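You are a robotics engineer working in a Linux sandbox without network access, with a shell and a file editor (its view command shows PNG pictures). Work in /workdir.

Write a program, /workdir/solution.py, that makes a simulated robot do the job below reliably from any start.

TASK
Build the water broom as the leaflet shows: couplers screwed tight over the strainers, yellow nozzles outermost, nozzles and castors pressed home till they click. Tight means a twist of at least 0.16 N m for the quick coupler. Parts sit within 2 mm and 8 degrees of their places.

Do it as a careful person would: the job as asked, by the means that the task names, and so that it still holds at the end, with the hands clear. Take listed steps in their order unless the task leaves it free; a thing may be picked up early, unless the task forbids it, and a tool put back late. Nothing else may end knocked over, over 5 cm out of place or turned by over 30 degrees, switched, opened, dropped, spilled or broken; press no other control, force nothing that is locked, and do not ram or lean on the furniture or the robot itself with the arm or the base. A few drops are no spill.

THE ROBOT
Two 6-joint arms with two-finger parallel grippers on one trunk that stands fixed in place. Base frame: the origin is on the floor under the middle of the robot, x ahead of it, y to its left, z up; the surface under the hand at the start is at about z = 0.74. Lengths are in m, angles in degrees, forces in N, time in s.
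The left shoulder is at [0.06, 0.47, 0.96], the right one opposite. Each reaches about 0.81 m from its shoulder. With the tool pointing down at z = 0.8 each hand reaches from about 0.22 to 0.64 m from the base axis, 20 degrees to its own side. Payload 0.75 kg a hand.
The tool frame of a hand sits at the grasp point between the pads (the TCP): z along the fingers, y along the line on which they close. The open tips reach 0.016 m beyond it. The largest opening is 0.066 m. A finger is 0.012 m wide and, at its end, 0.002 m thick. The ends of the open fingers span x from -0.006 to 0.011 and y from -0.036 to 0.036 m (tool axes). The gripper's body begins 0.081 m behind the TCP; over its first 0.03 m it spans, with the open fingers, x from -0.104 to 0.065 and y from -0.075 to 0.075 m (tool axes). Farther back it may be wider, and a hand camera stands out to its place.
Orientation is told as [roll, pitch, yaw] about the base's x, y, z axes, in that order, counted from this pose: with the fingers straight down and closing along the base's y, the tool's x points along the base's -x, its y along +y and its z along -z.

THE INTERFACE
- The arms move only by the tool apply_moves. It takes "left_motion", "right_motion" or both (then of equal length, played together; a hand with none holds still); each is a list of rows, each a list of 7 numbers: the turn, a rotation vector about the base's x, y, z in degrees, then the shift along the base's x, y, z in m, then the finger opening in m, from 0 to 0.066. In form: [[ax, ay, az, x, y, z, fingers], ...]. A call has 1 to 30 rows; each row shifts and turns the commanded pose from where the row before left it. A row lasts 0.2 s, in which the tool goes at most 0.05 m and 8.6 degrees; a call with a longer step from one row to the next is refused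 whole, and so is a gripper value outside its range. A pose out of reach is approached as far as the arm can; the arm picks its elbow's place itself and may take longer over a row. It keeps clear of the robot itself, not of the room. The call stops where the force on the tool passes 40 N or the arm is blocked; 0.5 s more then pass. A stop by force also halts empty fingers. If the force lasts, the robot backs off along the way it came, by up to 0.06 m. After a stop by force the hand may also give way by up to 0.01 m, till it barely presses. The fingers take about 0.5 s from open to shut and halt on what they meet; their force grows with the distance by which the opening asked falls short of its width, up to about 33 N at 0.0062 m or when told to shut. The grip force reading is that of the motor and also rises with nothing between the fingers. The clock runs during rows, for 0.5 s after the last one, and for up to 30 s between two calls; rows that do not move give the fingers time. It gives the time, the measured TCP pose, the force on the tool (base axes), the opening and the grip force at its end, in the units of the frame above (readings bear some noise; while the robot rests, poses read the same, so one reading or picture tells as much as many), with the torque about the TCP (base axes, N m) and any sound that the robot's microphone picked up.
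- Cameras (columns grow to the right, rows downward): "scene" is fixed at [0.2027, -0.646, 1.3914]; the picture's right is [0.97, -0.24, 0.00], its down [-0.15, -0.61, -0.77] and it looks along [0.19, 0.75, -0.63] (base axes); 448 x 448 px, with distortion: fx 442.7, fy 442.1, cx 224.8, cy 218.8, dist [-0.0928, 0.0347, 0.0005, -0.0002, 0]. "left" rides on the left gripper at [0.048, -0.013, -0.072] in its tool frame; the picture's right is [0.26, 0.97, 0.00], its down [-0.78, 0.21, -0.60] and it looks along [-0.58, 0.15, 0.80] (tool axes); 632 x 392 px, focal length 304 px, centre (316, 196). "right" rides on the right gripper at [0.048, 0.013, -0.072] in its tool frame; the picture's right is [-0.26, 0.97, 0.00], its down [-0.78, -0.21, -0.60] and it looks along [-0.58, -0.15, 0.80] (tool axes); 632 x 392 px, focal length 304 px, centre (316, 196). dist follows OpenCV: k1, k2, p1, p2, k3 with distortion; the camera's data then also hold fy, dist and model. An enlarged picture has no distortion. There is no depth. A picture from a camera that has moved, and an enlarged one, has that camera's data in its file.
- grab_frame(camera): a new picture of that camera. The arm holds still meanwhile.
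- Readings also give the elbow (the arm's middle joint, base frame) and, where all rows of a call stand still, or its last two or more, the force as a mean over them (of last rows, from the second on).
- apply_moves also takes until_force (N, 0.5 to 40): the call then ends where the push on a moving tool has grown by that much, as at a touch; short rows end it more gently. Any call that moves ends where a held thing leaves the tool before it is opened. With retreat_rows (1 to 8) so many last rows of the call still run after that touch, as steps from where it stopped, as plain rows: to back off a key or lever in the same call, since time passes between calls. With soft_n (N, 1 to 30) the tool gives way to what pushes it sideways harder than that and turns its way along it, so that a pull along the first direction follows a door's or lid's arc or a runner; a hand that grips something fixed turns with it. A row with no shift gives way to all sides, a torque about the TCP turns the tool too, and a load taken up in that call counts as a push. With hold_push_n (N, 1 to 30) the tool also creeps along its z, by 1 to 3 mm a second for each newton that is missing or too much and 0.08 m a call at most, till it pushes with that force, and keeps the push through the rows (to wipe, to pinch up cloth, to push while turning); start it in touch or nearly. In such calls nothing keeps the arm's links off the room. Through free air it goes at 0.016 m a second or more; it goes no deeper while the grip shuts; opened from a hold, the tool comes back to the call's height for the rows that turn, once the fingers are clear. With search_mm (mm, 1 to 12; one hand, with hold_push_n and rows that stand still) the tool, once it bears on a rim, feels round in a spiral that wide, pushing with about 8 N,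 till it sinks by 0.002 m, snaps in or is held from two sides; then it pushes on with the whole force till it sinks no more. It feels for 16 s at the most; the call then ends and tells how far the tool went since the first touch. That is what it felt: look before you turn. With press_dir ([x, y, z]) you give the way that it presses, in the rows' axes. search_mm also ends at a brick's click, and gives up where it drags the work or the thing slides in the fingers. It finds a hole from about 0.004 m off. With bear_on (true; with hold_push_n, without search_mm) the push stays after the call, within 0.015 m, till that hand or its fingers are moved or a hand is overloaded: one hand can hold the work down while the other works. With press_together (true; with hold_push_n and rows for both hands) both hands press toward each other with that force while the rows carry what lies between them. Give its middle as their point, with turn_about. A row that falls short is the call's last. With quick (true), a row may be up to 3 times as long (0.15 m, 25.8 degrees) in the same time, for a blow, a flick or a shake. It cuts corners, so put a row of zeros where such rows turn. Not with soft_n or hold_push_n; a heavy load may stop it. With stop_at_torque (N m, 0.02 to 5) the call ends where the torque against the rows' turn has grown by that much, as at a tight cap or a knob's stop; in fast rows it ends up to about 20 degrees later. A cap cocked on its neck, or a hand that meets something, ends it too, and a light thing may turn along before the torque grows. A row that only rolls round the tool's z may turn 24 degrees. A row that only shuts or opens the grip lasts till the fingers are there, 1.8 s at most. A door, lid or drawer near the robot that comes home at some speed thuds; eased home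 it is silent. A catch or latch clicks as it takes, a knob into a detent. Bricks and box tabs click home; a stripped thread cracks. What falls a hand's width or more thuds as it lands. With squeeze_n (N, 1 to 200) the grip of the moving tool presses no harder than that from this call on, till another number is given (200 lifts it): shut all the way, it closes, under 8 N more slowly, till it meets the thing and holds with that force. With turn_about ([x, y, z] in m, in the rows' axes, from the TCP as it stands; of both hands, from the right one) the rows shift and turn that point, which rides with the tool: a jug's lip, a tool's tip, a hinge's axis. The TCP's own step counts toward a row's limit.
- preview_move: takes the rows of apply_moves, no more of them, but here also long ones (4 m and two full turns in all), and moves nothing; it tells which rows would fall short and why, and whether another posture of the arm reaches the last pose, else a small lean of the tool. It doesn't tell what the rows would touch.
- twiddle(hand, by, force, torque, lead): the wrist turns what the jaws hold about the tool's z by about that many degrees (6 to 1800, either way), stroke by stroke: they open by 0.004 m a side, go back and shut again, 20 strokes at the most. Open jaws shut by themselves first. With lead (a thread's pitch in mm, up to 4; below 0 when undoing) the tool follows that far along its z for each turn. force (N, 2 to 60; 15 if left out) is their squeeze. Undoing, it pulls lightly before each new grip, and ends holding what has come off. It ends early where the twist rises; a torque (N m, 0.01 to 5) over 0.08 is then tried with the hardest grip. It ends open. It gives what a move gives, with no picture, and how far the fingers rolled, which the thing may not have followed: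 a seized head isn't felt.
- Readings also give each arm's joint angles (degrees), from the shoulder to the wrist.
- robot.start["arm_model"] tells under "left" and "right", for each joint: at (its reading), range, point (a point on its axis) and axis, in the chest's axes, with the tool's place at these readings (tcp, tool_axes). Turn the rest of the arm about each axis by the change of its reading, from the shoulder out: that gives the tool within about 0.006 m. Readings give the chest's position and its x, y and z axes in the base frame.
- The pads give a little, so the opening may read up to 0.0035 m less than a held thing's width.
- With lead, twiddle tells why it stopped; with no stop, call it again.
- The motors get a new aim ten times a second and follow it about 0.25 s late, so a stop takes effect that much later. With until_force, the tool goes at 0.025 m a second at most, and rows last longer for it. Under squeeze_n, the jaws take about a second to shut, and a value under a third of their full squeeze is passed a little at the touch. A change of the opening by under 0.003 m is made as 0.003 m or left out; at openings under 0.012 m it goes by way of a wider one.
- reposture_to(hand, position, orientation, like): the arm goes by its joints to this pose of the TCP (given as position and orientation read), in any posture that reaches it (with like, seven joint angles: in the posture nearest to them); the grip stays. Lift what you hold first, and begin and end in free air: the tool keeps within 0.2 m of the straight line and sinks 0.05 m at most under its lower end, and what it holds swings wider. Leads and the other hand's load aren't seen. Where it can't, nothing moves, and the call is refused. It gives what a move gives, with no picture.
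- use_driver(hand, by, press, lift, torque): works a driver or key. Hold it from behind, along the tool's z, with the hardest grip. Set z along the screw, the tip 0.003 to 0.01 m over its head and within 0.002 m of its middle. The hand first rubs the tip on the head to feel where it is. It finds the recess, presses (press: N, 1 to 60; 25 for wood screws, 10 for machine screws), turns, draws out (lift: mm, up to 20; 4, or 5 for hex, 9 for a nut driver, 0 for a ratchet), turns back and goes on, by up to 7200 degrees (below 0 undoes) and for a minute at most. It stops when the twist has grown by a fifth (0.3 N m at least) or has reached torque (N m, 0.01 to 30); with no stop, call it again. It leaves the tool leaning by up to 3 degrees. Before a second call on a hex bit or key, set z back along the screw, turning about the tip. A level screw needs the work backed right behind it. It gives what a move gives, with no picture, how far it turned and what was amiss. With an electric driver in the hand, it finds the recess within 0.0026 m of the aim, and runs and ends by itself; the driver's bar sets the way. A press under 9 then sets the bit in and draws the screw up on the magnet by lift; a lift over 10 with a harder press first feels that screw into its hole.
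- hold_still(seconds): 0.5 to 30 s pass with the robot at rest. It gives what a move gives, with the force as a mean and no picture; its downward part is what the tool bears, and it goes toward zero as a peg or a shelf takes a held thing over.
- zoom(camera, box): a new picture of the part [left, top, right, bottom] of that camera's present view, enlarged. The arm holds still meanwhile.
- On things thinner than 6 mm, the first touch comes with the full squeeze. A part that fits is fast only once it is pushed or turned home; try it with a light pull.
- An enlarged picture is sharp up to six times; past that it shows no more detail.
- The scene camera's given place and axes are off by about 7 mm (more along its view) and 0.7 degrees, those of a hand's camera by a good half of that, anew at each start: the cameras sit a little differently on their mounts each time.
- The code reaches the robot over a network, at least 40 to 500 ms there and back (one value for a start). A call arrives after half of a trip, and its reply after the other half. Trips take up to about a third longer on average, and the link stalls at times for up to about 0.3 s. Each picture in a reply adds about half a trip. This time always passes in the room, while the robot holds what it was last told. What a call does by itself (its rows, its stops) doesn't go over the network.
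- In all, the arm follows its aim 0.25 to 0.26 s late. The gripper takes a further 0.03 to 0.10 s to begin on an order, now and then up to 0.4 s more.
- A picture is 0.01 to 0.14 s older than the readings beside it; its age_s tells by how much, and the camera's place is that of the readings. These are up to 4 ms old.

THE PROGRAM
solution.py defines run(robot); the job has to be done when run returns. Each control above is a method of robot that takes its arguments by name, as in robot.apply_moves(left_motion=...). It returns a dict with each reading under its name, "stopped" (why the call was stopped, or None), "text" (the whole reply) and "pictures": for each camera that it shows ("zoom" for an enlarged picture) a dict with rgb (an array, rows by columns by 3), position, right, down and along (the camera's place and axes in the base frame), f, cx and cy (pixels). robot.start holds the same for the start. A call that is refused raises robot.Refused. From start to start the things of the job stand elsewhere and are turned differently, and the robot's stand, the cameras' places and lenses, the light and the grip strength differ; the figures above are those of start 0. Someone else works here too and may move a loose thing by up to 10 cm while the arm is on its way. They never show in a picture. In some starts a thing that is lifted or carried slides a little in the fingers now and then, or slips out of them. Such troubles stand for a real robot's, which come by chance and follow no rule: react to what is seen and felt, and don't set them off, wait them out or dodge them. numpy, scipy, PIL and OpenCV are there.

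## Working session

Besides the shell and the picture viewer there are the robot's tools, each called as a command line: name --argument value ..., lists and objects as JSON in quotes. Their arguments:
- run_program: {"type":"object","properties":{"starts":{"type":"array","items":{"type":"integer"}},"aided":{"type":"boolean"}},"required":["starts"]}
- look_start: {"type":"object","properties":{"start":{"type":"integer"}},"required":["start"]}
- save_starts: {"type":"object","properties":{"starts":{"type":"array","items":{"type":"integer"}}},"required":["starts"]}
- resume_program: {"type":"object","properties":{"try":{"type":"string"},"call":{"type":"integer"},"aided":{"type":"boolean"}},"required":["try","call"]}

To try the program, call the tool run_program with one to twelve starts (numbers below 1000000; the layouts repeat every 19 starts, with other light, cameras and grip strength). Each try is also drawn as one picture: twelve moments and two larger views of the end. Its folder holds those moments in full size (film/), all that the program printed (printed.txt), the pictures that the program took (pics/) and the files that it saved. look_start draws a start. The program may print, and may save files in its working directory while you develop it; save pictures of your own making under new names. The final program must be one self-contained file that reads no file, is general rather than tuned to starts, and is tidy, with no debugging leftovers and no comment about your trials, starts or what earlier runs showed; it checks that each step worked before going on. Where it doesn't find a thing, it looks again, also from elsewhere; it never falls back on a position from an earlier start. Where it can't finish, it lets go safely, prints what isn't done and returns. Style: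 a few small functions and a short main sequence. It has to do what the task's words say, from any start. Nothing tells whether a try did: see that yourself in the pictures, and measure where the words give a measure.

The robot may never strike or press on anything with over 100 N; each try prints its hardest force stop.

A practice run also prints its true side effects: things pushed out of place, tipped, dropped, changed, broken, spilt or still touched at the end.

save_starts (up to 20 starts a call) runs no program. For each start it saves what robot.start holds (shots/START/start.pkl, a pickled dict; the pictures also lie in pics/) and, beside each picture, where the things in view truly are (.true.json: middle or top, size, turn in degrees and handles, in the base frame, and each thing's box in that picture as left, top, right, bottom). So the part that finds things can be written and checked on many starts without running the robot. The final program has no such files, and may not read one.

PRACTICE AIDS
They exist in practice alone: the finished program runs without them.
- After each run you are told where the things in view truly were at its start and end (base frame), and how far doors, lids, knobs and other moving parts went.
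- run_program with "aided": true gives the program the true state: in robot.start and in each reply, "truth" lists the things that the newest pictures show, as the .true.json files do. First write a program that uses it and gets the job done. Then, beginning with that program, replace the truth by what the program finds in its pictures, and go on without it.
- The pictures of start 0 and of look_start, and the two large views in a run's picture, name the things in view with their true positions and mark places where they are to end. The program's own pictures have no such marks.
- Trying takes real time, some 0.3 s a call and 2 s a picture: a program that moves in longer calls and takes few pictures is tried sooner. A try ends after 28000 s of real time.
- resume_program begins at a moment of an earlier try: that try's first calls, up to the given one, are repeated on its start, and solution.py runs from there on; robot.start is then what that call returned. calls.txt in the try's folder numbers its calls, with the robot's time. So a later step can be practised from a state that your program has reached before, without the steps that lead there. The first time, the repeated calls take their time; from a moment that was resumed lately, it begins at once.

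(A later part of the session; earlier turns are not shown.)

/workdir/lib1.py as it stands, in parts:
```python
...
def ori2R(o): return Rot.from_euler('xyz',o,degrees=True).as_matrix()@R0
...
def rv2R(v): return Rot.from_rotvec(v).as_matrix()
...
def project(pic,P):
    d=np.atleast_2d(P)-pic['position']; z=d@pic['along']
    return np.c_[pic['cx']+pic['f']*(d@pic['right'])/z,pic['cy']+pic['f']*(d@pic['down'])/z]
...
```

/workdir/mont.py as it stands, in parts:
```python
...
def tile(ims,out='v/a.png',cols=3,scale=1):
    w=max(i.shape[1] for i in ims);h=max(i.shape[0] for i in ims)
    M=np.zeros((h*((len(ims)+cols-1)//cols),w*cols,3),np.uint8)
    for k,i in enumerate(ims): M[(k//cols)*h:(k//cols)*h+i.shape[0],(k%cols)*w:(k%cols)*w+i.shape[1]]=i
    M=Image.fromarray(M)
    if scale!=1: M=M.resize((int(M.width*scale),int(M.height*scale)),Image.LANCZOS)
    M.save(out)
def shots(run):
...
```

View /workdir/v/a.png

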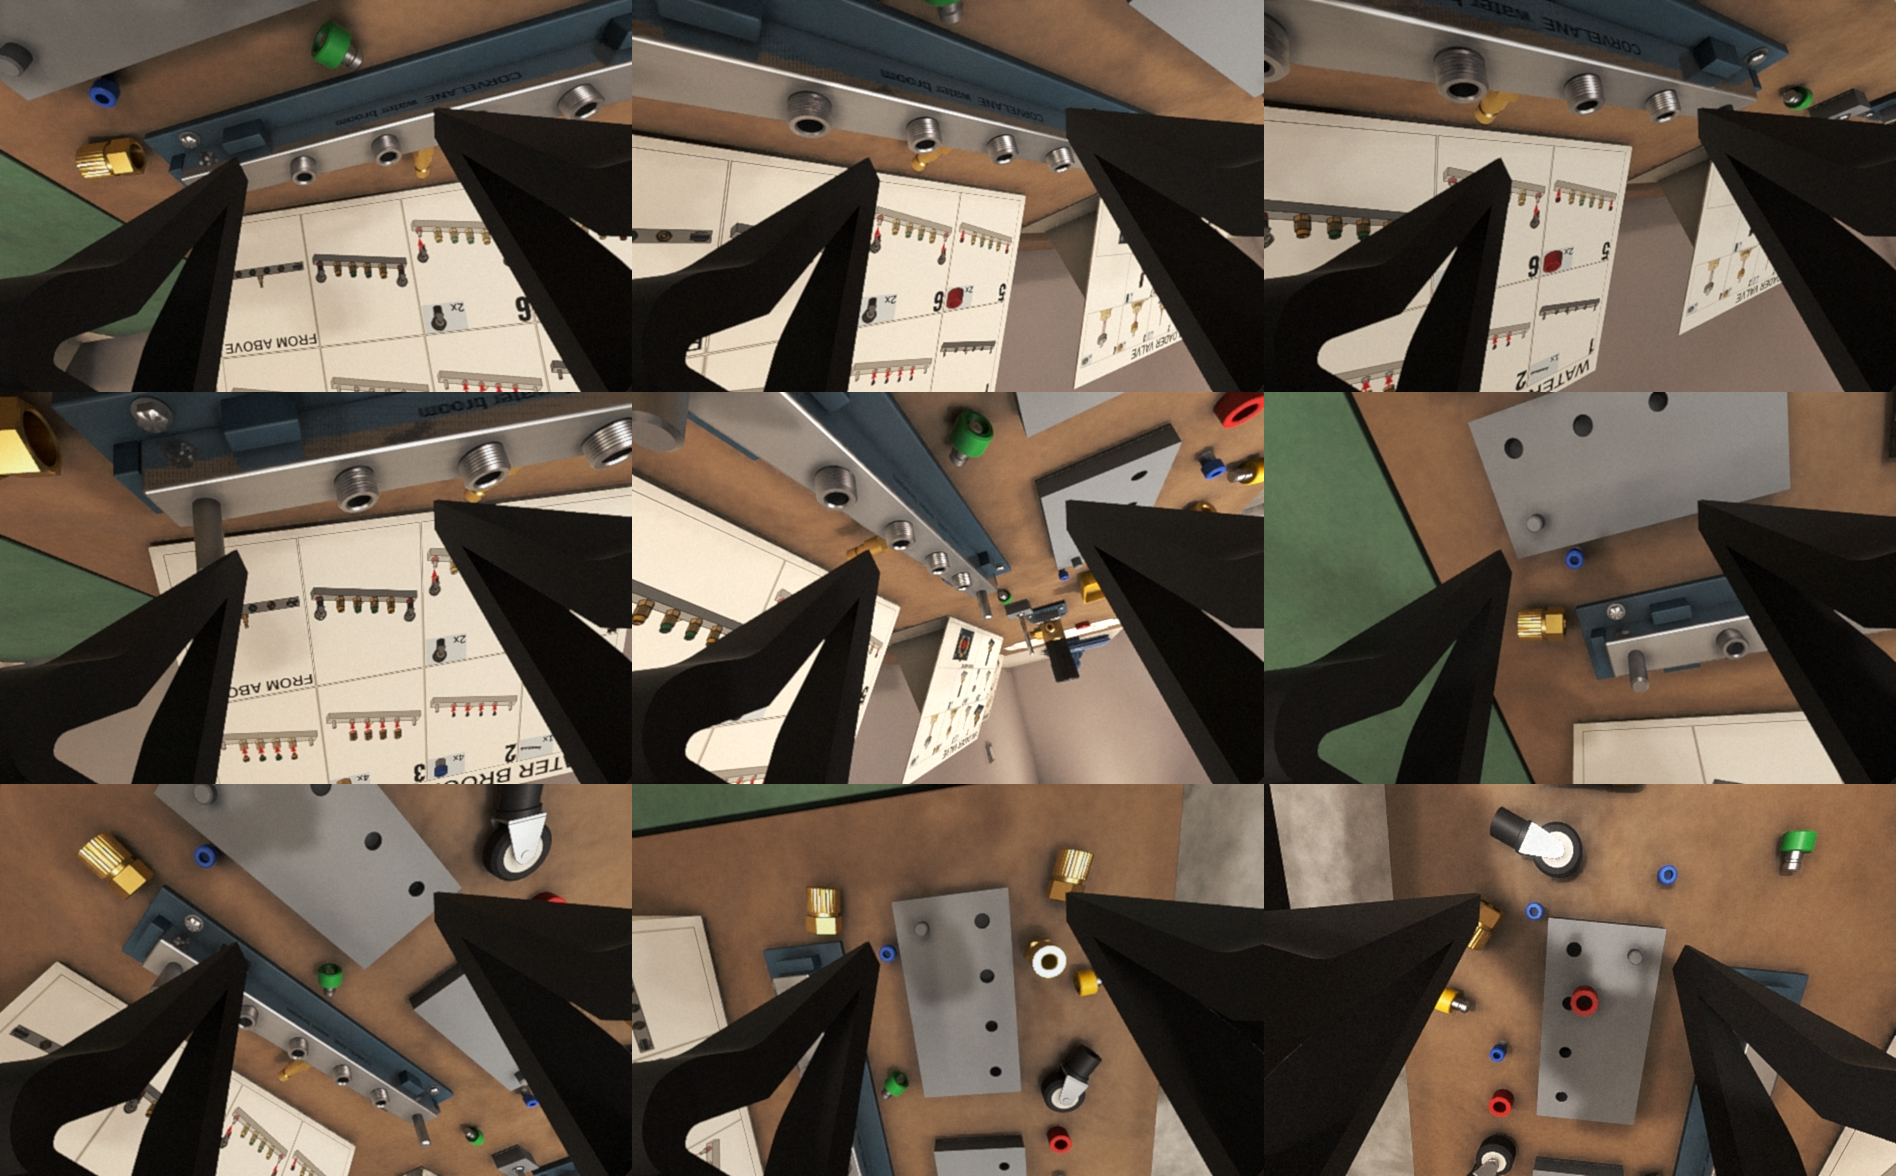

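```bash
cd /workdir; cat > ba.py <<'E'
from mont import *; from lib1 import *
from scipy.optimize import least_squares
np.set_printoptions(linewidth=200,suppress=True,precision=1)
st,S=shots('007_start14'); S=S[8:16]
obs={0:dict(P1=(304,176),P2=(386,156),P4=(585,106),s1=(101,96),RF=(188,139),pp=(12,59),c1=(143,132),c2=(27,99)),
1:dict(P1=(178,121),P2=(294,142),P3=(372,155),P4=(430,166)),
2:dict(P2=(199,89),P3=(322,102),P4=(400,113),LF=(495,55)),
3:dict(P1=(357,105),P2=(487,83),P3=(612,60),RF=(149,21),b1=(149,100),b2=(178,135)),
4:dict(P1=(206,102),P2=(270,150),P3=(307,176),P4=(332,192),N2=(355,224),LF=(368,176)),
5:dict(N1=(376,292),P1=(470,258),RF=(352,219),s1=(310,168),H1=(250,56),H2=(319,34),H3=(394,9),pp=(269,132),c4=(205,30),c2=(253,165),c3=(526,96),c1=(312,214),b1=(346,255),b2=(355,285),c5=(329,287)),
6:dict(P1=(248,236),P2=(297,268),P3=(343,296),P4=(381,318),N2=(424,357),s1=(205,74),RF=(193,139),pp=(203,10),H3=(373,57),H4=(417,104),c1=(160,101),c2=(155,12),c3=(364,183),LF=(434,307),b1=(162,160),b2=(143,178),c5=(122,164),c6=(463,103)),
7:dict(s1=(255,170),H1=(350,137),H2=(355,192),H3=(359,242),H4=(363,287),pp=(289,145),c2=(260,119),c4=(376,104),c3=(293,313),c6=(389,308),c1=(209,158),c5=(133,165),sp=(429,358),cu=(417,177))}
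known=dict(s1=(0.471,-0.181,0.76),sp=(0.333,0.03,0.754),cu=(0.344,-0.165,0.776))
names=sorted({n for o in obs.values() for n in o})
def cam(pic,x):
    p=np.array(pic['read']['right_position']);Q=rv2R(np.radians(x[:3]))
    return dict(pic,position=p+Q@(pic['position']-p)+x[3:]*1e-3,**{k:Q@pic[k] for k in ('right','down','along')})
def init(n):
    i=[i for i in obs if n in obs[i]][-1]; pic=S[i];u,v=obs[i][n]
    d=pic['along']+pic['right']*(u-316)/304+pic['down']*(v-196)/304
    return pic['position']+d*(0.765-pic['position'][2])/d[2]
x0=np.r_[np.zeros(48),np.array([init(n) for n in names]).ravel()*1e3]
def res(x):
    X=dict(zip(names,x[48:].reshape(-1,3)*1e-3)); r=[]
    for i,o in obs.items():
        c=cam(S[i],x[6*i:6*i+6]); r+=list((project(c,np.array([X[n] for n in o]))-np.array(list(o.values()))).ravel())
        r+=list(x[6*i:6*i+3]/5)+list(x[6*i+3:6*i+6]/10)
    for n,p in known.items(): r+=list((X[n]-p)*1e3*2)
    r+=[(X['P1'][2]-X['P4'][2])*3e3,(X['c2'][2]-0.757)*3e3,(X['c6'][2]-0.757)*3e3,(X['c4'][2]-0.757)*3e3]
    return np.array(r)
o=least_squares(res,x0,loss='soft_l1')
print(o.x[:48].reshape(-1,6)); print(np.abs(o.fun).mean(),np.abs(o.fun).max())
for n,p in zip(names,o.x[48:].reshape(-1,3)): print(n,p,end='; ')
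E
python3 ba.py
```

```text
[[ 0.8  0.5 -2.6 -1.1 -7.   3.8]
 [ 0.6 -0.3 -1.8  3.  -7.9  0.4]
 [ 0.5 -2.6 -3.5 -4.1 -8.3  0.9]
 [ 2.7 12.1 -0.7 12.4 -9.2  4.3]
 [ 0.1 -2.2 -2.4  2.4 -3.7 -0.7]
 [-2.3  0.9 -2.4  0.1 -2.   5.1]
 [-0.3 -0.2 -2.9  2.8 -4.8  5. ]
 [ 0.1 -0.4 -2.4  7.  -1.9  5.4]]
0.3853735626727073 5.287703524512182
H1 [ 390.2 -198.3  755.3]; H2 [ 390.8 -151.6  753.6]; H3 [ 391.2 -105.   754.3]; H4 [391.1 -56.  750.6]; LF [530.8 162.6 746.7]; N1 [ 483.1 -144.4  888. ]; N2 [552.3 142.  805.5]; P1 [549.8 -89.5 786.1]; P2 [550.  -34.5 787.4]; P3 [553.   24.1 785.1]; P4 [552.5  79.1 786.1]; RF [ 522.2 -163.   751. ]; b1 [ 540.8 -172.   770.8]; b2 [ 575.2 -176.6  760.2]; c1 [ 513.8 -194.5  743.2]; c2 [ 460.3 -221.2  757. ]; c3 [460.6 -39.5 759.3]; c4 [ 368.  -220.9  757. ]; c5 [ 579.9 -196.5  751.9]; c6 [369.  -35.3 757. ]; cu [ 344.  -164.9  776. ]; pp [ 439.3 -199.2  763. ]; s1 [ 471.  -180.9  759.9]; sp [332.9  29.9 754. ]; 
```

```bash
cd /workdir; cat > fing.py <<'E'
from mont import *; from lib1 import *
import cv2
from scipy.optimize import least_squares
np.set_printoptions(linewidth=200,suppress=True,precision=2)
def cam_in_tool(pic,h):
    r=pic['read']; p=np.array(r[h+'_position']);R=ori2R(r[h+'_orientation'])
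    return R.T@(pic['position']-p),R.T@np.array([pic['right'],pic['down'],pic['along']]).T
D=[]
for run in ['007_start3','007_start7','007_start14']:
    st,S=shots(run)
    for h in ['right','left']:
        Z=[p for p in S if p['zoom'] and p['cam']==h][:2]
        t,R=cam_in_tool(Z[0],h); print(run,h,t*1e3,R.T.ravel(),[z['read'][h+'_width'] for z in Z],Z[0]['f'],Z[0]['cx'],Z[0]['cy'])
        for z in Z:
            g=z['rgb'].astype('f').max(2); m=(cv2.GaussianBlur(g,(0,0),0.8)<58).astype('u1')
            m=cv2.morphologyEx(m,cv2.MORPH_OPEN,np.ones((5,5),'u1'))
            cs=sorted(cv2.findContours(m,cv2.RETR_EXTERNAL,cv2.CHAIN_APPROX_NONE)[0],key=cv2.contourArea)[-2:]
            for c in sorted(cs,key=lambda c:c[:,0,0].mean()):
                print('   ',cv2.approxPolyDP(c,2.0,True)[:,0].tolist())
E
python3 fing.py
```

```text
007_start3 right [ 47.47  12.89 -72.59] [-0.26  0.97 -0.   -0.78 -0.21 -0.6  -0.58 -0.15  0.8 ] [0.066, 0.04] 640.9 316.0 286.6
    [[0, 68], [0, 84], [104, 213], [0, 273], [0, 391], [20, 391], [28, 382], [26, 391], [122, 391], [146, 267], [245, 391], [251, 391], [146, 255], [123, 210], [112, 210]]
    [[544, 103], [546, 165], [604, 271], [610, 289], [616, 292], [631, 317], [631, 108], [566, 102]]
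    [[0, 67], [0, 83], [120, 231], [113, 238], [0, 307], [0, 391], [202, 391], [209, 343], [247, 391], [253, 391], [209, 333], [218, 238], [198, 190], [187, 192], [127, 228]]
    [[454, 125], [453, 135], [460, 183], [548, 390], [631, 391], [631, 151], [608, 148], [603, 144], [575, 142], [474, 125]]
007_start3 left [ 48.41 -12.14 -73.01] [ 0.25  0.97  0.   -0.78  0.21 -0.6  -0.58  0.15  0.8 ] [0.066, 0.04] 640.9 316.0 286.6
    [[97, 63], [0, 62], [0, 299], [3, 298], [92, 133], [96, 131]]
    [[539, 174], [512, 225], [512, 239], [516, 243], [550, 391], [631, 391], [631, 333], [628, 330], [631, 327], [631, 215], [626, 213], [621, 205], [606, 203], [548, 175]]
    [[192, 87], [170, 85], [0, 98], [0, 391], [84, 391], [179, 160], [186, 150]]
    [[460, 155], [437, 207], [449, 307], [442, 313], [441, 319], [435, 321], [435, 328], [440, 327], [448, 314], [453, 316], [464, 391], [581, 391], [553, 337], [555, 335], [607, 391], [631, 391], [631, 239], [554, 200], [553, 193], [539, 192], [468, 155]]
007_start7 right [ 47.86  12.5  -72.39] [-0.26  0.97 -0.   -0.78 -0.21 -0.6  -0.58 -0.15  0.8 ] [0.066, 0.04] 640.9 316.0 286.6
    [[99, 211], [83, 215], [0, 261], [0, 391], [101, 390], [126, 262]]
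    [[559, 102], [559, 168], [631, 296], [631, 105], [576, 100]]
    [[0, 36], [0, 55], [117, 222], [110, 230], [0, 294], [0, 391], [186, 391], [194, 337], [225, 380], [230, 381], [227, 372], [195, 326], [204, 244], [182, 193], [172, 193], [125, 220]]
    [[460, 125], [469, 198], [487, 233], [553, 391], [631, 391], [631, 150], [472, 123]]
007_start7 left [ 47.69 -12.8  -72.68] [ 0.26  0.97 -0.   -0.78  0.2  -0.6  -0.58  0.15  0.8 ] [0.066, 0.04] 640.9 316.0 286.6
    [[88, 78], [0, 78], [0, 291], [13, 274], [67, 175], [73, 172], [74, 164], [86, 143]]
    [[522, 189], [497, 238], [499, 269], [504, 276], [527, 391], [631, 391], [625, 380], [625, 373], [616, 361], [619, 358], [631, 368], [631, 243], [535, 192]]
    [[180, 101], [162, 100], [0, 117], [0, 391], [74, 391], [163, 186], [167, 184], [175, 156]]
    [[444, 170], [423, 219], [442, 391], [549, 391], [541, 373], [543, 370], [560, 391], [631, 391], [631, 272], [579, 243], [577, 236], [550, 226], [451, 170]]
007_start14 right [ 48.47  12.21 -72.87] [-0.26  0.97  0.   -0.78 -0.2  -0.6  -0.58 -0.15  0.8 ] [0.0659, 0.04] 640.9 316.0 286.6
    [[0, 30], [0, 46], [133, 209], [130, 214], [0, 292], [0, 391], [151, 391], [172, 260], [271, 382], [276, 384], [278, 391], [282, 391], [280, 384], [276, 383], [276, 379], [163, 236], [149, 207], [141, 207], [5, 33]]
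    [[567, 102], [564, 129], [567, 162], [610, 236], [624, 268], [631, 273], [631, 106], [584, 101]]
    [[0, 27], [0, 42], [152, 228], [148, 234], [0, 331], [0, 391], [232, 391], [238, 337], [262, 365], [267, 367], [269, 374], [275, 376], [275, 372], [267, 366], [267, 362], [237, 324], [243, 235], [224, 189], [213, 191], [160, 226]]
    [[476, 125], [483, 181], [516, 259], [527, 276], [578, 390], [631, 391], [631, 146], [554, 134], [552, 129], [531, 130], [491, 123]]
007_start14 left [ 47.59 -12.79 -72.83] [ 0.26  0.97  0.   -0.78  0.21 -0.6  -0.58  0.15  0.8 ] [0.0659, 0.04] 640.9 316.0 286.6
    [[104, 105], [88, 103], [0, 112], [0, 353], [77, 211], [84, 207], [84, 200], [101, 167]]
    [[538, 214], [512, 266], [539, 391], [631, 391], [631, 260], [545, 214]]
    [[195, 127], [185, 126], [0, 158], [0, 391], [105, 391], [167, 237], [173, 231], [187, 191], [196, 138]]
    [[460, 195], [438, 244], [449, 345], [457, 391], [631, 391], [631, 291], [473, 198]]
```

```bash
cd /workdir; cat > geo.py <<'E'
import cv2
import numpy as np
from scipy.spatial import ConvexHull
from scipy.spatial.transform import Rotation

MM = 1e-3
DEG = np.pi / 180
EX, EY, UP = np.eye(3)


# ---------------------------------------------------------------- rigid poses (4 x 4 matrices)

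def unit(v):
    return v / np.maximum(np.linalg.norm(v, axis=-1, keepdims=True), 1e-12)


def turn(rotvec):
    return cv2.Rodrigues(np.asarray(rotvec, float))[0]


def rotvec(R):
    return Rotation.from_matrix(R).as_rotvec()


def angle(a, b):
    return np.arccos(np.clip(np.dot(unit(a), unit(b)), -1, 1))


def pose(p=(0, 0, 0), R=np.eye(3)):
    T = np.eye(4)
    T[:3, :3], T[:3, 3] = R, p
    return T


def inv(T):
    return pose(-T[:3, :3].T @ T[:3, 3], T[:3, :3].T)


def apply(T, pts):
    return np.asarray(pts) @ T[:3, :3].T + T[:3, 3]


def shifted(T, d):
    return pose(T[:3, 3] + d, T[:3, :3])


def nudged(T, x):
    """T turned by x[:3] about its own origin and shifted by x[3:], both in the outer axes."""
    return pose(T[:3, 3] + x[3:], turn(x[:3]) @ T[:3, :3])


def gap(A, B):
    """The nudge that takes B to A."""
    return np.r_[rotvec(A[:3, :3] @ B[:3, :3].T), A[:3, 3] - B[:3, 3]]


def about(point, rv):
    """The rotation rv about a point."""
    R = turn(rv)
    return pose(point - R @ point, R)


def frame(p, z, x=EX):
    """A pose at p with the given z axis and its x axis as near x as can be."""
    z = unit(np.asarray(z, float))
    y = np.cross(z, x)
    y = unit(y if np.linalg.norm(y) > 1e-3 else np.cross(z, EY))
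    return pose(p, np.c_[np.cross(y, z), y, z])


def heading(a):
    return np.array([np.cos(a), np.sin(a), 0.0])


# ---------------------------------------------------------------- shapes

def circle(r, z, n=24, at=(0, 0), phase=0.0):
    a = phase + np.arange(n) * 2 * np.pi / n
    return np.c_[at[0] + r * np.cos(a), at[1] + r * np.sin(a), np.full(n, z)]


class Shape:
    """Convex solids, and the edges by which they are known in a picture. Built in mm, kept in m."""

    def __init__(self, step=1.5):
        self.step = step
        self.solids, self.corners, self.tubes = [], [], []
        self.pts, self.dirs = np.zeros((0, 3)), np.zeros((0, 3))

    def solid(self, corners):
        corners = np.asarray(corners, float) * MM
        self.solids.append(np.unique(ConvexHull(corners).equations.round(7), axis=0))
        self.corners.append(corners)
        return self

    def mark(self, pts, dirs):
        self.pts, self.dirs = np.r_[self.pts, pts * MM], np.r_[self.dirs, unit(dirs)]
        return self

    def line(self, a, b, n=None):
        a, b = np.array(a, float), np.array(b, float)
        n = n or max(2, round(np.linalg.norm(b - a) / self.step))
        return self.mark(a + np.outer((np.arange(n) + 0.5) / n, b - a), np.tile(b - a, (n, 1)))

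    def ring(self, r, z, at=(0, 0), T=np.eye(4)):
        n = max(16, round(2 * np.pi * r / self.step))
        return self.mark(apply(T, circle(r, z, n, at)), circle(1, 0, n, phase=np.pi / 2) @ T[:3, :3].T)

    def lathe(self, profile, rings=(), at=(0, 0), T=np.eye(4)):
        """A convex turned solid with the profile [(r, z), ...]; rings are the (r, z) of its sharp edges."""
        self.solid(apply(T, np.vstack([circle(r, z, 20, at) for r, z in profile])))
        for (r0, z0), (r1, z1) in zip(profile, profile[1:]):
            if r0 == r1:
                self.tubes.append((*apply(T, [(*at, z0), (*at, z1)]) * MM, r0 * MM))
        for r, z in rings:
            self.ring(r, z, at, T)
        return self

    def prism(self, bottom, top, rims=(0, 1), sides=True):
        bottom, top = np.array(bottom, float), np.array(top, float)
        self.solid(np.r_[bottom, top])
        for i in range(len(top)):
            for k in rims:
                self.line((bottom, top)[k][i - 1], (bottom, top)[k][i])
            if sides:
                self.line(bottom[i], top[i])
        return self

    def box(self, xs, ys, zs, **kw):
        plan = [(xs[0], ys[0]), (xs[1], ys[0]), (xs[1], ys[1]), (xs[0], ys[1])]
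        return self.prism(*([(*c, z) for c in plan] for z in zs), **kw)

    def edges(self, eye):
        """Points and directions of the sharp edges and of the outlines seen from eye."""
        pts, dirs = [self.pts], [self.dirs]
        for a, b, r in self.tubes:
            axis, n = unit(b - a), max(2, round(np.linalg.norm(b - a) / MM / self.step))
            out = eye - a - axis * ((eye - a) @ axis)
            cos = r / max(np.linalg.norm(out), 1e-9)
            if cos < 0.9:
                for side in (-1, 1):
                    rim = r * (cos * unit(out) + side * np.sqrt(1 - cos * cos) * np.cross(axis, unit(out)))
                    pts.append(a + rim + np.outer((np.arange(n) + 0.5) / n, b - a))
                    dirs.append(np.tile(axis, (n, 1)))
        return np.vstack(pts), np.vstack(dirs)

    def hides(self, pts, eye, grow=-0.1 * MM):
        """Which points lie behind a solid, seen from eye."""
        hidden = np.zeros(len(pts), bool)
        for planes in self.solids:
            start = planes[:, :3] @ eye + planes[:, 3] - grow
            rate = (pts - eye) @ planes[:, :3].T
            t = -start / np.where(np.abs(rate) < 1e-12, 1e-12, rate)
            enter = np.where(rate < 0, t, 0).max(1)
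            hidden |= enter < np.where(rate >= 0, t, 1).min(1).clip(None, 1)
        return hidden

    def distance(self, pts):
        """Roughly how far each point is from the shape; below 0 inside."""
        return np.min([(pts @ p[:, :3].T + p[:, 3]).max(1) for p in self.solids], axis=0)


# ---------------------------------------------------------------- pictures and edge fitting

class Picture:
    """A pinhole picture; its camera frame has x to the right, y down and z along the view."""

    def __init__(self, data):
        self.rgb, self.f, self.centre = np.asarray(data["rgb"]), data["f"], np.array([data["cx"], data["cy"]]) - 0.5
        axes = Rotation.from_matrix(np.c_[data["right"], data["down"], data["along"]]).as_matrix()
        self.read = pose(data["position"], axes)
        self.size = np.array(self.rgb.shape[1::-1])
        self.smooth = cv2.GaussianBlur(self.rgb.astype(np.float32), (0, 0), 0.8)
        self.nearest = None

    def project(self, pts):
        return self.centre + self.f * pts[..., :2] / np.maximum(pts[..., 2:], 1e-3)

    def ray(self, uv):
        uv = (np.asarray(uv, float) - self.centre) / self.f
        return np.concatenate([uv, np.ones_like(uv[..., :1])], -1)

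    def inside(self, uv, border=3):
        return ((uv > border) & (uv < self.size - 1 - border)).all(-1)

    def sample(self, uv, image=None):
        flat = uv.reshape(len(uv), -1, 2).astype(np.float32)
        out = cv2.remap(self.smooth if image is None else image, flat, None, cv2.INTER_LINEAR,
                        borderMode=cv2.BORDER_REPLICATE)
        return out.reshape(uv.shape[:-1] + out.shape[2:])

    def nearest_edges(self):
        """For eight directions and every pixel, the nearest edge pixel of about that direction."""
        if self.nearest is None:
            gx, gy = (cv2.Sobel(np.sqrt(self.smooth + 8) * 20, cv2.CV_32F, *d) for d in ((1, 0), (0, 1)))
            best = np.argmax(gx * gx + gy * gy, 2)[..., None]
            gx, gy = (np.take_along_axis(g, best, 2)[..., 0] for g in (gx, gy))
            edge = cv2.Canny(gx.astype(np.int16), gy.astype(np.int16), 20, 40, L2gradient=True) > 0
            way = np.arctan2(gy, gx) * 8 / np.pi
            self.nearest = np.full((8, *edge.shape, 2), -999, np.int16)
            for k in range(8):
                mask = edge & (np.abs((way - k + 4) % 8 - 4) < 0.9)
                if mask.any():
                    labels = cv2.distanceTransformWithLabels((~mask).astype(np.uint8), cv2.DIST_L2, 3,
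                                                             labelType=cv2.DIST_LABEL_PIXEL)[1]
                    self.nearest[k] = np.argwhere(mask)[:, ::-1][labels - 1]
        return self.nearest


class Trace:
    """The visible edge points of posed shapes in one picture, and how they move with a nudge about pivot."""

    def __init__(self, pic, things, pivot, screens=(), spacing=3.0):
        pts, dirs, steps = [], [], []
        for shape, T in things:
            p, d = shape.edges(inv(T)[:3, 3])
            pts.append(apply(T, p))
            dirs.append(d @ T[:3, :3].T)
            steps.append(np.full(len(p), shape.step * MM))
        pts, dirs, steps = np.vstack(pts), np.vstack(dirs), np.concatenate(steps)
        uv = pic.project(pts)
        along = pic.project(pts + dirs * steps[:, None]) - uv
        dense = np.cumsum(np.minimum(np.linalg.norm(along, axis=1) / spacing, 1)) // 1
        keep = np.flatnonzero((np.diff(dense, prepend=0) > 0) & pic.inside(uv) & (pts[:, 2] > 0.02))
        for shape, T, grow in [(*t, -0.1 * MM) for t in things] + list(screens):
            keep = keep[~shape.hides(apply(inv(T), pts[keep]), inv(T)[:3, 3], grow)]
        self.pic, self.pts, self.uv = pic, pts[keep], uv[keep]
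        self.along = unit(along[keep])
        self.normal = self.along[:, ::-1] * [-1, 1]
        moves = np.concatenate([np.cross(np.eye(3)[:, None], self.pts - pivot),
                                np.broadcast_to(np.eye(3)[:, None], (3, len(keep), 3))])
        depth = self.pts[:, 2:]
        self.flow = (pic.f * (moves[..., :2] - moves[..., 2:] * self.pts[:, :2] / depth) / depth).transpose(1, 2, 0)
        self.rate = np.einsum("nc,nck->nk", self.normal, self.flow)

    def chamfer(self, xs):
        """For a batch of nudges: the way across to the nearest like edge, and the distance to it."""
        uv = self.uv + np.einsum("nck,mk->mnc", self.flow, xs, optimize=True)
        cell = np.clip(np.rint(uv).astype(int), 0, self.pic.size - 1)
        way = np.rint(np.arctan2(self.normal[:, 1], self.normal[:, 0]) * 8 / np.pi).astype(int) % 8
        d = self.pic.nearest_edges()[way, cell[..., 1], cell[..., 0]] - uv
        return (d * self.normal).sum(2), np.sqrt((d * d).sum(2))

    def peaks(self, reach):
        """Places and strengths of the edges that cross each point's normal within reach pixels."""
        offsets = np.arange(-reach - 2, reach + 3)
        strip = (self.uv[:, None, None] + offsets[:, None, None] * self.normal[:, None, None]
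                 + np.array([-1.5, 0, 1.5])[:, None] * self.along[:, None, None])
        colour = np.sqrt(self.pic.sample(strip) + 8).mean(2) * 20
        slope = np.linalg.norm(colour[:, 2:] - colour[:, :-2], axis=2) / 2
        before, mid, after = slope[:, :-2], slope[:, 1:-1], slope[:, 2:]
        fine = (after - before) / np.maximum(2 * (2 * mid - before - after), 1e-6)
        return offsets[2:-2] + fine.clip(-0.5, 0.5), ((mid >= before) & (mid > after)) * mid ** 2 / (mid ** 2 + 30)


def search(trace, spread, tries=120):
    """The nudge within about spread (a 6 x k matrix of standard deviations) that lays the trace on edges."""
    rate = trace.rate @ spread
    z = np.random.default_rng(0).normal(size=(tries, spread.shape[1]))
    z[0] = 0
    for sigma in (8, 8, 6, 5, 4, 3, 3, 2, 2, 1.5):
        across, far = trace.chamfer(z @ spread.T)
        w = 0.05 / sigma ** 2 / (1 + (far / sigma) ** 2) ** 2
        H = (w[:, None] * rate.T) @ rate + np.eye(z.shape[1])
        z += np.linalg.solve(H, ((w * across) @ rate - z)[..., None])[..., 0]
    far = trace.chamfer(z @ spread.T)[1]
    return spread @ z[np.argmax(np.exp(-far ** 2 / 4.5).sum(1) - 0.004 * len(rate) * (z * z).sum(1))]


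def polish(traces, spread, so_far, reach):
    """Sub-pixel fit. Gives the nudge, the share of points that found an edge, and the fit's information."""
    rate = np.vstack([t.rate for t in traces])
    places, strength = (np.vstack(v) for v in zip(*(t.peaks(reach) for t in traces)))
    A, z0, z = rate @ spread, np.linalg.pinv(spread) @ so_far, np.zeros(spread.shape[1])
    for sigma in np.geomspace(reach / 2, 0.8, 8):
        miss = places - (A @ z)[:, None]
        like = strength * np.exp(-0.5 * (miss / sigma) ** 2)
        share = like / (like.sum(1, keepdims=True) + 0.15)
        w = share.sum(1) * 0.2 / sigma ** 2
        z += np.linalg.solve((A.T * w) @ A + np.eye(len(z)), A.T @ (share * miss).sum(1) * 0.2 / sigma ** 2 - z - z0)
    found = (strength * (np.abs(places - (A @ z)[:, None]) < 1.5)).max(1)
    return spread @ z, found.mean(), (rate.T * w) @ rate
E
cat > dev.py <<'E'
from geo import *
from mont import *
import pickle
from scipy.optimize import least_squares
np.set_printoptions(linewidth=200,suppress=True,precision=2)
R0=np.diag([-1.,1,-1])
def readpose(r,h): return pose(r[h+'_position'],Rotation.from_euler('xyz',r[h+'_orientation'],degrees=True).as_matrix()@R0)
def draw(pic,traces,col=(0,255,255),im=None,k=1):
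    if im is None: im=cv2.resize(pic.rgb,None,fx=k,fy=k,interpolation=cv2.INTER_CUBIC)
    for t in traces:
        for u,v in (t.uv+0.5)*k-0.5:
            cv2.circle(im,(int(round(u)),int(round(v))),0 if k==1 else 1,col,-1)
    return im
def fit(pics,things,T,spread,screens=(),coarse=True,reaches=(6,3,3)):
    """things posed relative to T (in camera frame)"""
    x=np.zeros(6)
    def tr(p): 
        Tn=nudged(T,x); return Trace(p,[(s,Tn@A) for s,A in things],Tn[:3,3],screens)
    if coarse:
        t=tr(pics[0])
        if len(t.uv)<10: return T,0,[t]
        x=search(t,spread)
    for r in reaches:
        ts=[tr(p) for p in pics]; ts=[t for t in ts if len(t.uv)]
        if not ts: return T,0,[]
        d,sc,H=polish(ts,spread,x,r); x=x+d
    return nudged(T,x),sc,[tr(p) for p in pics]
def calibrate(build,par,views,free,iters=4,reach=4,prior=None):
    """views: dicts with pics, T, screens, spread, arg. Refines shape parameters and poses together."""
    names=list(free)
    for it in range(iters):
        rows=[];rhs=[];nv=len(views);base={}
        for vi,v in enumerate(views):
            arg=v.get('arg',())
            if arg not in base: base[arg]=[build(par,*arg)]+[build(dict(par,**{n:par[n]+1e-3}),*arg) for n in names]
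            sh=base[arg][0]
            v['T'],v['score'],ts=fit(v['pics'],[(sh,np.eye(4))],v['T'],v['spread'],v['screens'],False,(reach,))
            T=v['T'];eye=inv(T)[:3,3]; P0=apply(T,sh.edges(eye)[0])
            D=[]
            for s2 in base[arg][1:]:
                P1=apply(T,s2.edges(eye)[0]); D.append((P1-P0)/1e-3 if len(P1)==len(P0) else P0*0)
            from scipy.spatial import cKDTree
            tree=cKDTree(P0)
            for t in ts:
                if len(t.uv)<3: continue
                idx=tree.query(t.pts)[1]
                pl,st=t.peaks(reach); like=st*np.exp(-0.5*(pl/(reach/2))**2); share=like/(like.sum(1,keepdims=True)+0.15)
                w=share.sum(1); m=(share*pl).sum(1)/np.maximum(w,1e-6); w=np.sqrt(w/(1+(m/1.0)**2))
                A=np.zeros((len(w),len(names)+6*nv))
                for k in range(len(names)): A[:,k]=(t.rate[:,3:]*D[k][idx]).sum(1)
                k=v['spread'].shape[1]
                A[:,len(names)+6*vi:len(names)+6*vi+k]=t.rate@v['spread']
                rows.append(A*w[:,None]);rhs.append(m*w)
        A=np.vstack(rows);b=np.concatenate(rhs)
        H=A.T@A+np.eye(A.shape[1])*1.0; x=np.linalg.solve(H,A.T@b)
        for k,n in enumerate(names): par[n]+=float(x[k])
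        for vi,v in enumerate(views): v['T']=nudged(v['T'],v['spread']@x[len(names)+6*vi:][:v['spread'].shape[1]])
    sd=np.sqrt(np.diag(np.linalg.inv(H)))
    print(' '.join(f'{n}={par[n]:.2f}({sd[k]:.2f})' for k,n in enumerate(names)),'| scores',np.array([v['score'] for v in views]))
    return par
def SP(r,t): return np.diag([r*DEG]*3+[t*MM]*3)
E
cat > fing.py <<'E'
from dev import *
def build(p,w):
    s=Shape(0.7)
    for sg in (-1,1):
        y=lambda v: sg*(w/2+v)
        z=p['z']; L=22
        tip=[(p['xn'],y(p['yi']),z),(p['xf'],y(p['yi']),z),(p['xf'],y(p['t']),z),(p['xn'],y(p['t']),z)]
        back=[(p['xn']+p['sn'],y(p['yb']),z-L),(p['xf']-p['sf'],y(p['yb']),z-L),(p['xf']-p['sf'],y(p['tb']),z-L),(p['xn']+p['so'],y(p['tb']),z-L)]
        s.solid(tip+back); s.line(tip[0],tip[3],4); s.line(tip[0],tip[1],12); s.line(tip[1],back[1],20); s.line(tip[3],back[3],20)
    return s
par=dict(z=16,xn=6,xf=-6,yi=0,t=2,sn=3,sf=3,so=3,yb=0,tb=10)
views=[]
for run in ['007_start3','007_start7','007_start14']:
    st,S=shots(run)
    for h in ['right','left']:
        M=inv(readpose(st,h))@Picture(st['pictures'][h]).read
        for z in [p for p in S if p['zoom'] and p['cam']==h][:2]:
            w=round(z['read'][h+'_width']*1e3,1); pic=Picture(z)
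            T,sc,_=fit([pic],[(build(par,w),np.eye(4))],inv(M),SP(0.4,3))
            views.append(dict(pics=[pic],T=T,screens=[],spread=SP(0.4,3),arg=(w,),M=M))
for reach in (8,6,4,3): calibrate(build,par,views,['xf','t','sf','so','tb','yi'],reach=reach)
for v in views: print(gap(inv(v['T']),v['M'])*([1/DEG]*3+[1e3]*3),v['M'][:3,3]*1e3)
tile([draw(v['pics'][0],[Trace(v['pics'][0],[(build(par,*v['arg']),v['T'])],np.zeros(3))]) for v in views[:4]],cols=2)
E
python3 fing.py
```

```text
xf=-4.65(0.07) t=2.52(0.11) sf=2.90(0.19) so=4.68(0.14) tb=8.77(0.29) yi=0.46(0.07) | scores [0.95 0.73 0.3  0.45 0.45 0.61 0.93 0.62 0.76 0.58 0.6  0.59]
xf=-4.29(0.07) t=2.49(0.10) sf=2.83(0.18) so=4.48(0.13) tb=9.74(0.28) yi=0.58(0.07) | scores [0.97 0.88 0.31 0.53 0.43 0.63 0.99 0.85 0.96 0.54 0.52 0.85]
xf=-4.28(0.06) t=2.33(0.10) sf=2.84(0.18) so=4.39(0.13) tb=9.96(0.28) yi=0.58(0.07) | scores [0.99 0.87 0.31 0.51 0.42 0.63 0.99 0.86 0.96 0.6  0.53 0.85]
xf=-4.24(0.06) t=2.16(0.10) sf=3.07(0.18) so=4.36(0.13) tb=9.95(0.28) yi=0.46(0.07) | scores [0.98 0.86 0.32 0.51 0.42 0.62 0.99 0.86 0.96 0.62 0.51 0.85]
[-1.55  1.77 -0.66 -2.16 -6.14 -4.58] [ 47.54  13.2  -72.76]
[ 0.38  2.11  0.47 -2.66 -1.62 -5.09] [ 47.54  13.2  -72.76]
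[ 2.29 -1.37  0.29  2.93  7.98 -0.41] [ 48.77 -12.4  -72.75]
[-2.15 -6.43 -0.24  4.08 -4.58  2.32] [ 48.77 -12.4  -72.75]
[-2.54 -0.07 -0.92 -0.15 -3.8  -3.07] [ 47.74  12.3  -72.75]
[-1.12  2.51  0.79 -4.24 -0.53 -6.03] [ 47.74  12.3  -72.75]
[ 1.67  1.12  0.5  -5.45  5.39 -3.2 ] [ 47.61 -12.44 -72.88]
[-0.08  1.56 -0.42 -6.08  1.48 -3.74] [ 47.61 -12.44 -72.88]
[-1.06  1.44 -0.27 -1.23 -7.55 -5.44] [ 48.33  12.08 -72.82]
[ 3.06  0.39  1.29  3.14  6.95 -5.7 ] [ 48.33  12.08 -72.82]
[ 2.88 -4.15  1.03  5.99  6.57 -0.23] [ 47.95 -13.06 -72.96]
[ 0.58  2.08  0.04 -4.76  0.52 -1.54] [ 47.95 -13.06 -72.96]
```

View /workdir/v/a.png

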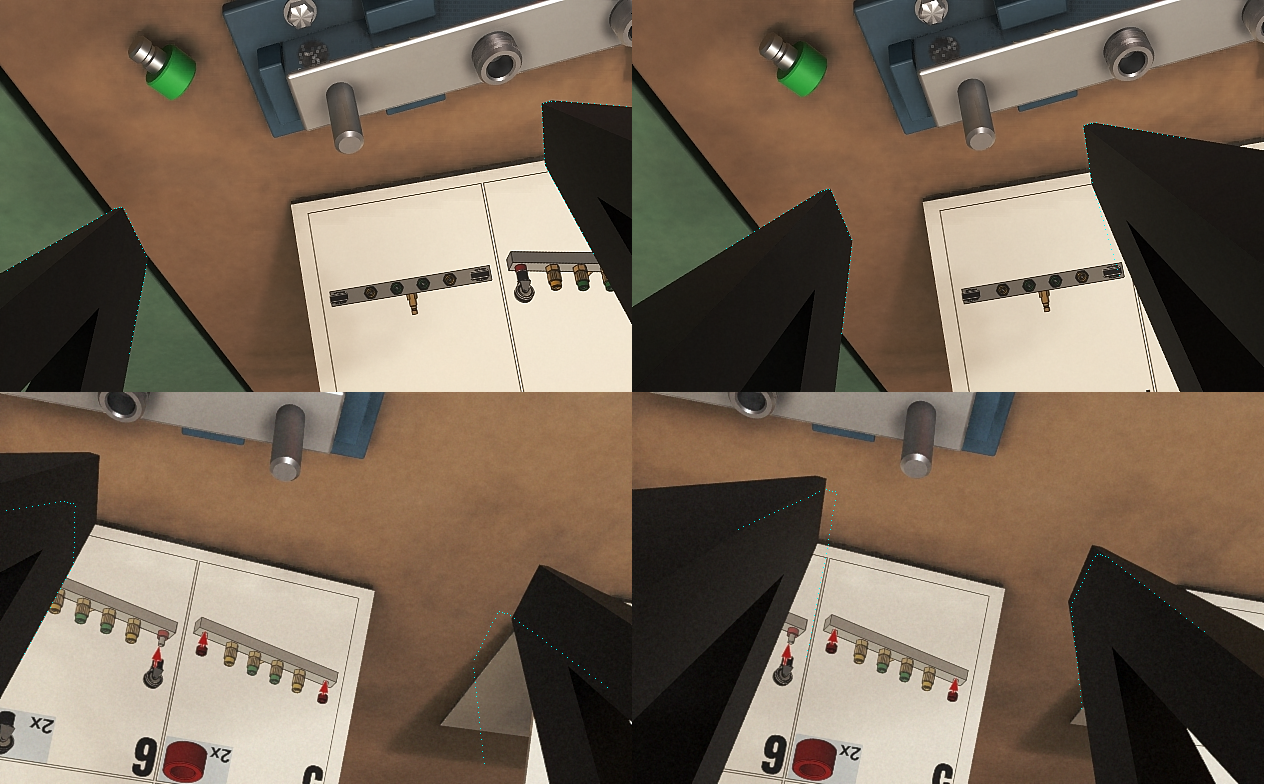

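```bash
cd /workdir; cat > fing.py <<'E'
from dev import *
def build(P,w):
    s=Shape(0.7)
    for sg,c in ((-1,'a'),(1,'b')):
        p={k:P[k]+sg*P.get('d'+k,0) for k in P}
        y=lambda v: sg*(w/2+v)
        z=p['z']; L=16
        tip=[(p['xn'],y(p['yi']),z),(p['xf'],y(p['yi']),z),(p['xf'],y(p['t']),z),(p['xn'],y(p['t']),z)]
        back=[(p['xn']+p['sn'],y(p['yb']),z-L),(p['xf']-p['sf'],y(p['yb']),z-L),(p['xf']-p['sf'],y(p['tb']),z-L),(p['xn']+p['so'],y(p['tb']),z-L)]
        s.solid(tip+back); s.line(tip[0],tip[3],4); s.line(tip[0],tip[1],12); s.line(tip[1],back[1],20); s.line(tip[3],back[3],20)
    return s
par=dict(z=16,xn=6,xf=-5,yi=0,t=2,sn=2,sf=2,so=2.5,yb=0,tb=7.5,dxn=0,dxf=0,dsf=0,dso=0,dtb=0,dz=0)
views=[]
for run in ['007_start3','007_start7','007_start14']:
    st,S=shots(run)
    for h in ['right','left']:
        M=inv(readpose(st,h))@Picture(st['pictures'][h]).read
        for z in [p for p in S if p['zoom'] and p['cam']==h][:2]:
            w=round(z['read'][h+'_width']*1e3,1); pic=Picture(z)
            views.append(dict(pics=[pic],T=inv(M),screens=[],spread=SP(0.15,4),arg=(w,),M=M))
for rep in range(2):
    for v in views:
        best=None
        for dx in (-4,0,4):
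          for dy in (-4,0,4):
            r=fit(v['pics'],[(build(par,*v['arg']),np.eye(4))],shifted(inv(v['M']),np.array([dx,dy,0])*MM),SP(0.1,3))
            if best is None or r[1]>best[1]: best=r
        v['T']=best[0]
    for reach in (8,4): calibrate(build,par,views,['xf','t','sf','so','tb','yi','yb','dxn','dxf','dsf','dso','dtb','dz'],reach=reach,iters=3)
for v in views: print(gap(inv(v['T']),v['M'])*([1/DEG]*3+[1e3]*3),v['M'][:3,3]*1e3)
tile([draw(v['pics'][0],[Trace(v['pics'][0],[(build(par,*v['arg']),v['T'])],np.zeros(3))]) for v in views[:4]],cols=2)
E
python3 fing.py
```

```text
xf=-4.40(0.09) t=2.41(0.22) sf=3.84(0.16) so=3.44(0.13) tb=7.90(0.37) yi=0.50(0.19) yb=1.26(0.19) dxn=0.10(0.19) dxf=0.21(0.24) dsf=0.09(0.08) dso=-0.44(0.12) dtb=1.19(0.31) dz=-0.32(0.45) | scores [0.99 0.93 0.6  0.41 0.57 0.49 0.94 0.91 0.95 0.96 0.89 0.82]
xf=-4.36(0.09) t=2.35(0.22) sf=4.61(0.16) so=3.52(0.11) tb=8.17(0.37) yi=0.68(0.19) yb=1.77(0.19) dxn=0.26(0.19) dxf=0.41(0.24) dsf=0.10(0.08) dso=-0.21(0.11) dtb=0.60(0.32) dz=-0.67(0.45) | scores [0.99 0.99 0.58 0.5  0.58 0.52 0.98 0.99 0.94 0.97 0.99 0.99]
xf=-4.28(0.09) t=2.39(0.22) sf=4.61(0.15) so=3.83(0.10) tb=7.80(0.35) yi=0.74(0.19) yb=1.87(0.18) dxn=-0.17(0.18) dxf=-0.08(0.22) dsf=0.07(0.07) dso=-0.05(0.10) dtb=0.38(0.29) dz=0.25(0.42) | scores [0.98 0.99 0.98 0.99 0.66 0.96 0.98 0.99 0.96 0.98 0.99 0.99]
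xf=-4.26(0.08) t=2.23(0.21) sf=4.88(0.14) so=3.59(0.10) tb=8.21(0.35) yi=0.60(0.19) yb=1.84(0.18) dxn=-0.19(0.18) dxf=-0.17(0.22) dsf=0.03(0.07) dso=-0.04(0.10) dtb=0.20(0.30) dz=0.38(0.41) | scores [0.97 0.99 0.98 0.99 0.66 0.97 0.98 0.99 0.97 0.97 0.99 0.99]
[ 0.07 -0.02  0.16  0.65 -2.59 -3.2 ] [ 47.54  13.2  -72.76]
[-0.08  0.33  0.18  0.72 -2.59 -4.88] [ 47.54  13.2  -72.76]
[-0.21 -0.23  0.25 -7.37  0.41 -1.5 ] [ 48.77 -12.4  -72.75]
[ 0.02 -0.07  0.28 -7.16  0.68 -2.84] [ 48.77 -12.4  -72.75]
[-0.31 -0.02 -0.12 -2.28 -1.6   1.89] [ 47.74  12.3  -72.75]
[ 0.03  0.   -0.38 -2.56 -2.2   3.23] [ 47.74  12.3  -72.75]
[ 0.02 -0.29 -0.23 -3.35  1.73 -1.88] [ 47.61 -12.44 -72.88]
[ 0.31 -0.03 -0.16 -3.26  2.17 -3.31] [ 47.61 -12.44 -72.88]
[ 0.06 -0.36  0.28  1.8  -5.12 -4.31] [ 48.33  12.08 -72.82]
[ 0.07  0.03  0.39  1.82 -4.85 -6.01] [ 48.33  12.08 -72.82]
[ 0.2   0.04 -0.04 -2.07 -0.21  0.92] [ 47.95 -13.06 -72.96]
[ 0.47  0.37 -0.03 -1.99  0.11 -0.69] [ 47.95 -13.06 -72.96]
```

```bash
cd /workdir; python3 - <<'E'
import re
s=open('dev.py').read()
a=s.index('def calibrate'); b=s.index('def SP')
s=s[:a]+'''def calibrate(build,par,views,free,iters=4,reach=4,pw=1.0):
    """views: dicts with pics, T, screens, spread, args (one per pic). Refines shape parameters and poses together."""
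    from scipy.spatial import cKDTree
    names=list(free)
    for it in range(iters):
        nv=len(views);base={};n=len(names)+6*nv;H=np.eye(n);H[:len(names),:len(names)]*=pw;g=np.zeros(n)
        for vi,v in enumerate(views):
            T=v['T'];eye=inv(T)[:3,3];sc=[]
            for pic,arg in zip(v['pics'],v.get('args',[()]*99)):
                if arg not in base: base[arg]=[build(par,*arg)]+[build(dict(par,**{n:par[n]+1e-3}),*arg) for n in names]
                sh=base[arg][0]; P0=apply(T,sh.edges(eye)[0]); D=[]
                for s2 in base[arg][1:]:
                    P1=apply(T,s2.edges(eye)[0]); D.append((P1-P0)/1e-3 if len(P1)==len(P0) else P0*0)
                t=Trace(pic,[(sh,T)],T[:3,3],v['screens'])
                if len(t.uv)<3: continue
                idx=cKDTree(P0).query(t.pts)[1]
                pl,st=t.peaks(reach); like=st*np.exp(-0.5*(pl/(reach/2))**2); share=like/(like.sum(1,keepdims=True)+0.15)
                sc+=list((st*(abs(pl)<1.5)).max(1))
                w=share.sum(1); m=(share*pl).sum(1)/np.maximum(w,1e-6); w=np.sqrt(w/(1+(m/(reach/3))**2))
                A=np.zeros((len(w),n))
                for k in range(len(names)): A[:,k]=(t.rate[:,3:]*D[k][idx]).sum(1)
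                A[:,len(names)+6*vi:][:,:v['spread'].shape[1]]=t.rate@v['spread']
                A*=w[:,None]; H+=A.T@A; g+=A.T@(m*w)
            v['score']=np.mean(sc) if sc else 0
        x=np.linalg.solve(H,g)
        for k,n in enumerate(names): par[n]+=float(x[k])
        for vi,v in enumerate(views): v['T']=nudged(v['T'],v['spread']@x[len(names)+6*vi:][:v['spread'].shape[1]])
    sd=np.sqrt(np.diag(np.linalg.inv(H)))
    print(' '.join(f'{n}={par[n]:.2f}({sd[k]:.2f})' for k,n in enumerate(names)),'| scores',np.array([v['score'] for v in views]))
    return par
'''+s[b:]
open('dev.py','w').write(s)
E
cat > fing.py <<'E'
from dev import *
def build(p,w):
    s=Shape(0.7)
    for sg in (-1,1):
        k=str(round(w)); y=lambda v: sg*(w/2+v+p.get('y'+k,0))
        z=p['z']+p.get('z'+k,0); L=16; r=p.get('r'+k,0); dx=p.get('x'+k,0)
        tip=[(p['xn']+dx,y(p['yi']),z),(p['xf']+dx,y(p['yi']),z),(p['xf']+dx,y(p['t']),z),(p['xn']+dx,y(p['t']),z)]
        back=[(p['xn']+dx+p['sn'],y(p['yb']+r),z-L),(p['xf']+dx-p['sf'],y(p['yb']+r),z-L),(p['xf']+dx-p['sf'],y(p['tb']+r),z-L),(p['xn']+dx+p['so'],y(p['tb']+r),z-L)]
        s.solid(tip+back); s.line(tip[0],tip[3],4); s.line(tip[0],tip[1],12); s.line(tip[1],back[1],20); s.line(tip[3],back[3],20)
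        if w<25: s.line(tip[0],back[0],20)
    return s
par=dict(z=16,xn=6,xf=-4.3,yi=0.6,t=2.4,sn=3.6,sf=4.6,so=3.6,yb=1.8,tb=8.1,**{a+b:0 for a in 'xyzr' for b in ('40','20')})
views=[]
for run in ['007_start3','007_start7','007_start14']:
    st,S=shots(run)
    for h in ['right','left']:
        M=inv(readpose(st,h))@Picture(st['pictures'][h]).read
        Z=[p for p in S if p['zoom'] and p['cam']==h][:3]
        v=dict(pics=[Picture(z) for z in Z],screens=[],spread=SP(0.1,4),args=[(round(z['read'][h+'_width']*1e3,1),) for z in Z],M=M)
        best=None
        for dx in (-4,0,4):
          for dy in (-4,0,4):
            r=fit(v['pics'][:1],[(build(par,*v['args'][0]),np.eye(4))],shifted(inv(v['M']),np.array([dx,dy,0])*MM),SP(0.1,3))
            if best is None or r[1]>best[1]: best=r
        v['T']=best[0]; views.append(v)
print(v['args'])
for reach in (12,8,4,3): calibrate(build,par,views,['xf','t','sf','so','sn','tb','yi','yb']+[a+b for a in 'yr' for b in ('40','20')],reach=reach,iters=3)
for v in views: print(gap(inv(v['T']),v['M'])*([1/DEG]*3+[1e3]*3),v['M'][:3,3]*1e3)
E
python3 fing.py
```

```text
[(65.9,), (40.0,), (20.0,)]
xf=-4.23(0.11) t=2.22(0.37) sf=4.37(0.13) so=3.58(0.06) sn=4.20(0.05) tb=8.56(0.39) yi=0.69(0.35) yb=1.70(0.35) y40=-0.27(0.14) y20=-0.48(0.24) r40=0.13(0.04) r20=0.38(0.05) | scores [0.9  0.87 0.7  0.95 0.92 0.93]
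xf=-4.26(0.11) t=2.36(0.37) sf=4.66(0.13) so=3.51(0.06) sn=3.62(0.06) tb=8.68(0.40) yi=0.73(0.35) yb=1.83(0.35) y40=-0.32(0.14) y20=-0.57(0.25) r40=0.11(0.04) r20=0.28(0.05) | scores [0.94 0.95 0.93 0.96 0.94 0.95]
xf=-4.27(0.11) t=2.42(0.37) sf=4.97(0.13) so=3.38(0.06) sn=3.31(0.06) tb=8.98(0.40) yi=0.79(0.35) yb=2.02(0.35) y40=-0.35(0.14) y20=-0.63(0.25) r40=0.10(0.04) r20=0.22(0.05) | scores [0.95 0.96 0.93 0.97 0.94 0.97]
xf=-4.30(0.11) t=2.51(0.37) sf=5.01(0.13) so=3.35(0.06) sn=3.27(0.06) tb=9.12(0.40) yi=0.88(0.35) yb=2.14(0.35) y40=-0.39(0.14) y20=-0.70(0.25) r40=0.10(0.04) r20=0.21(0.05) | scores [0.95 0.96 0.93 0.97 0.94 0.97]
[ 0.08  0.22  0.18  0.59 -2.33 -4.07] [ 47.54  13.2  -72.76]
[-0.21 -0.11  0.17 -7.23  0.35 -2.52] [ 48.77 -12.4  -72.75]
[-0.05 -0.11 -0.51 -2.65 -2.43  3.91] [ 47.74  12.3  -72.75]
[ 0.15 -0.13 -0.2  -3.24  1.98 -2.92] [ 47.61 -12.44 -72.88]
[-0.07 -0.29  0.24  2.02 -5.19 -5.06] [ 48.33  12.08 -72.82]
[ 0.44  0.15  0.07 -1.76  0.27 -0.18] [ 47.95 -13.06 -72.96]
```

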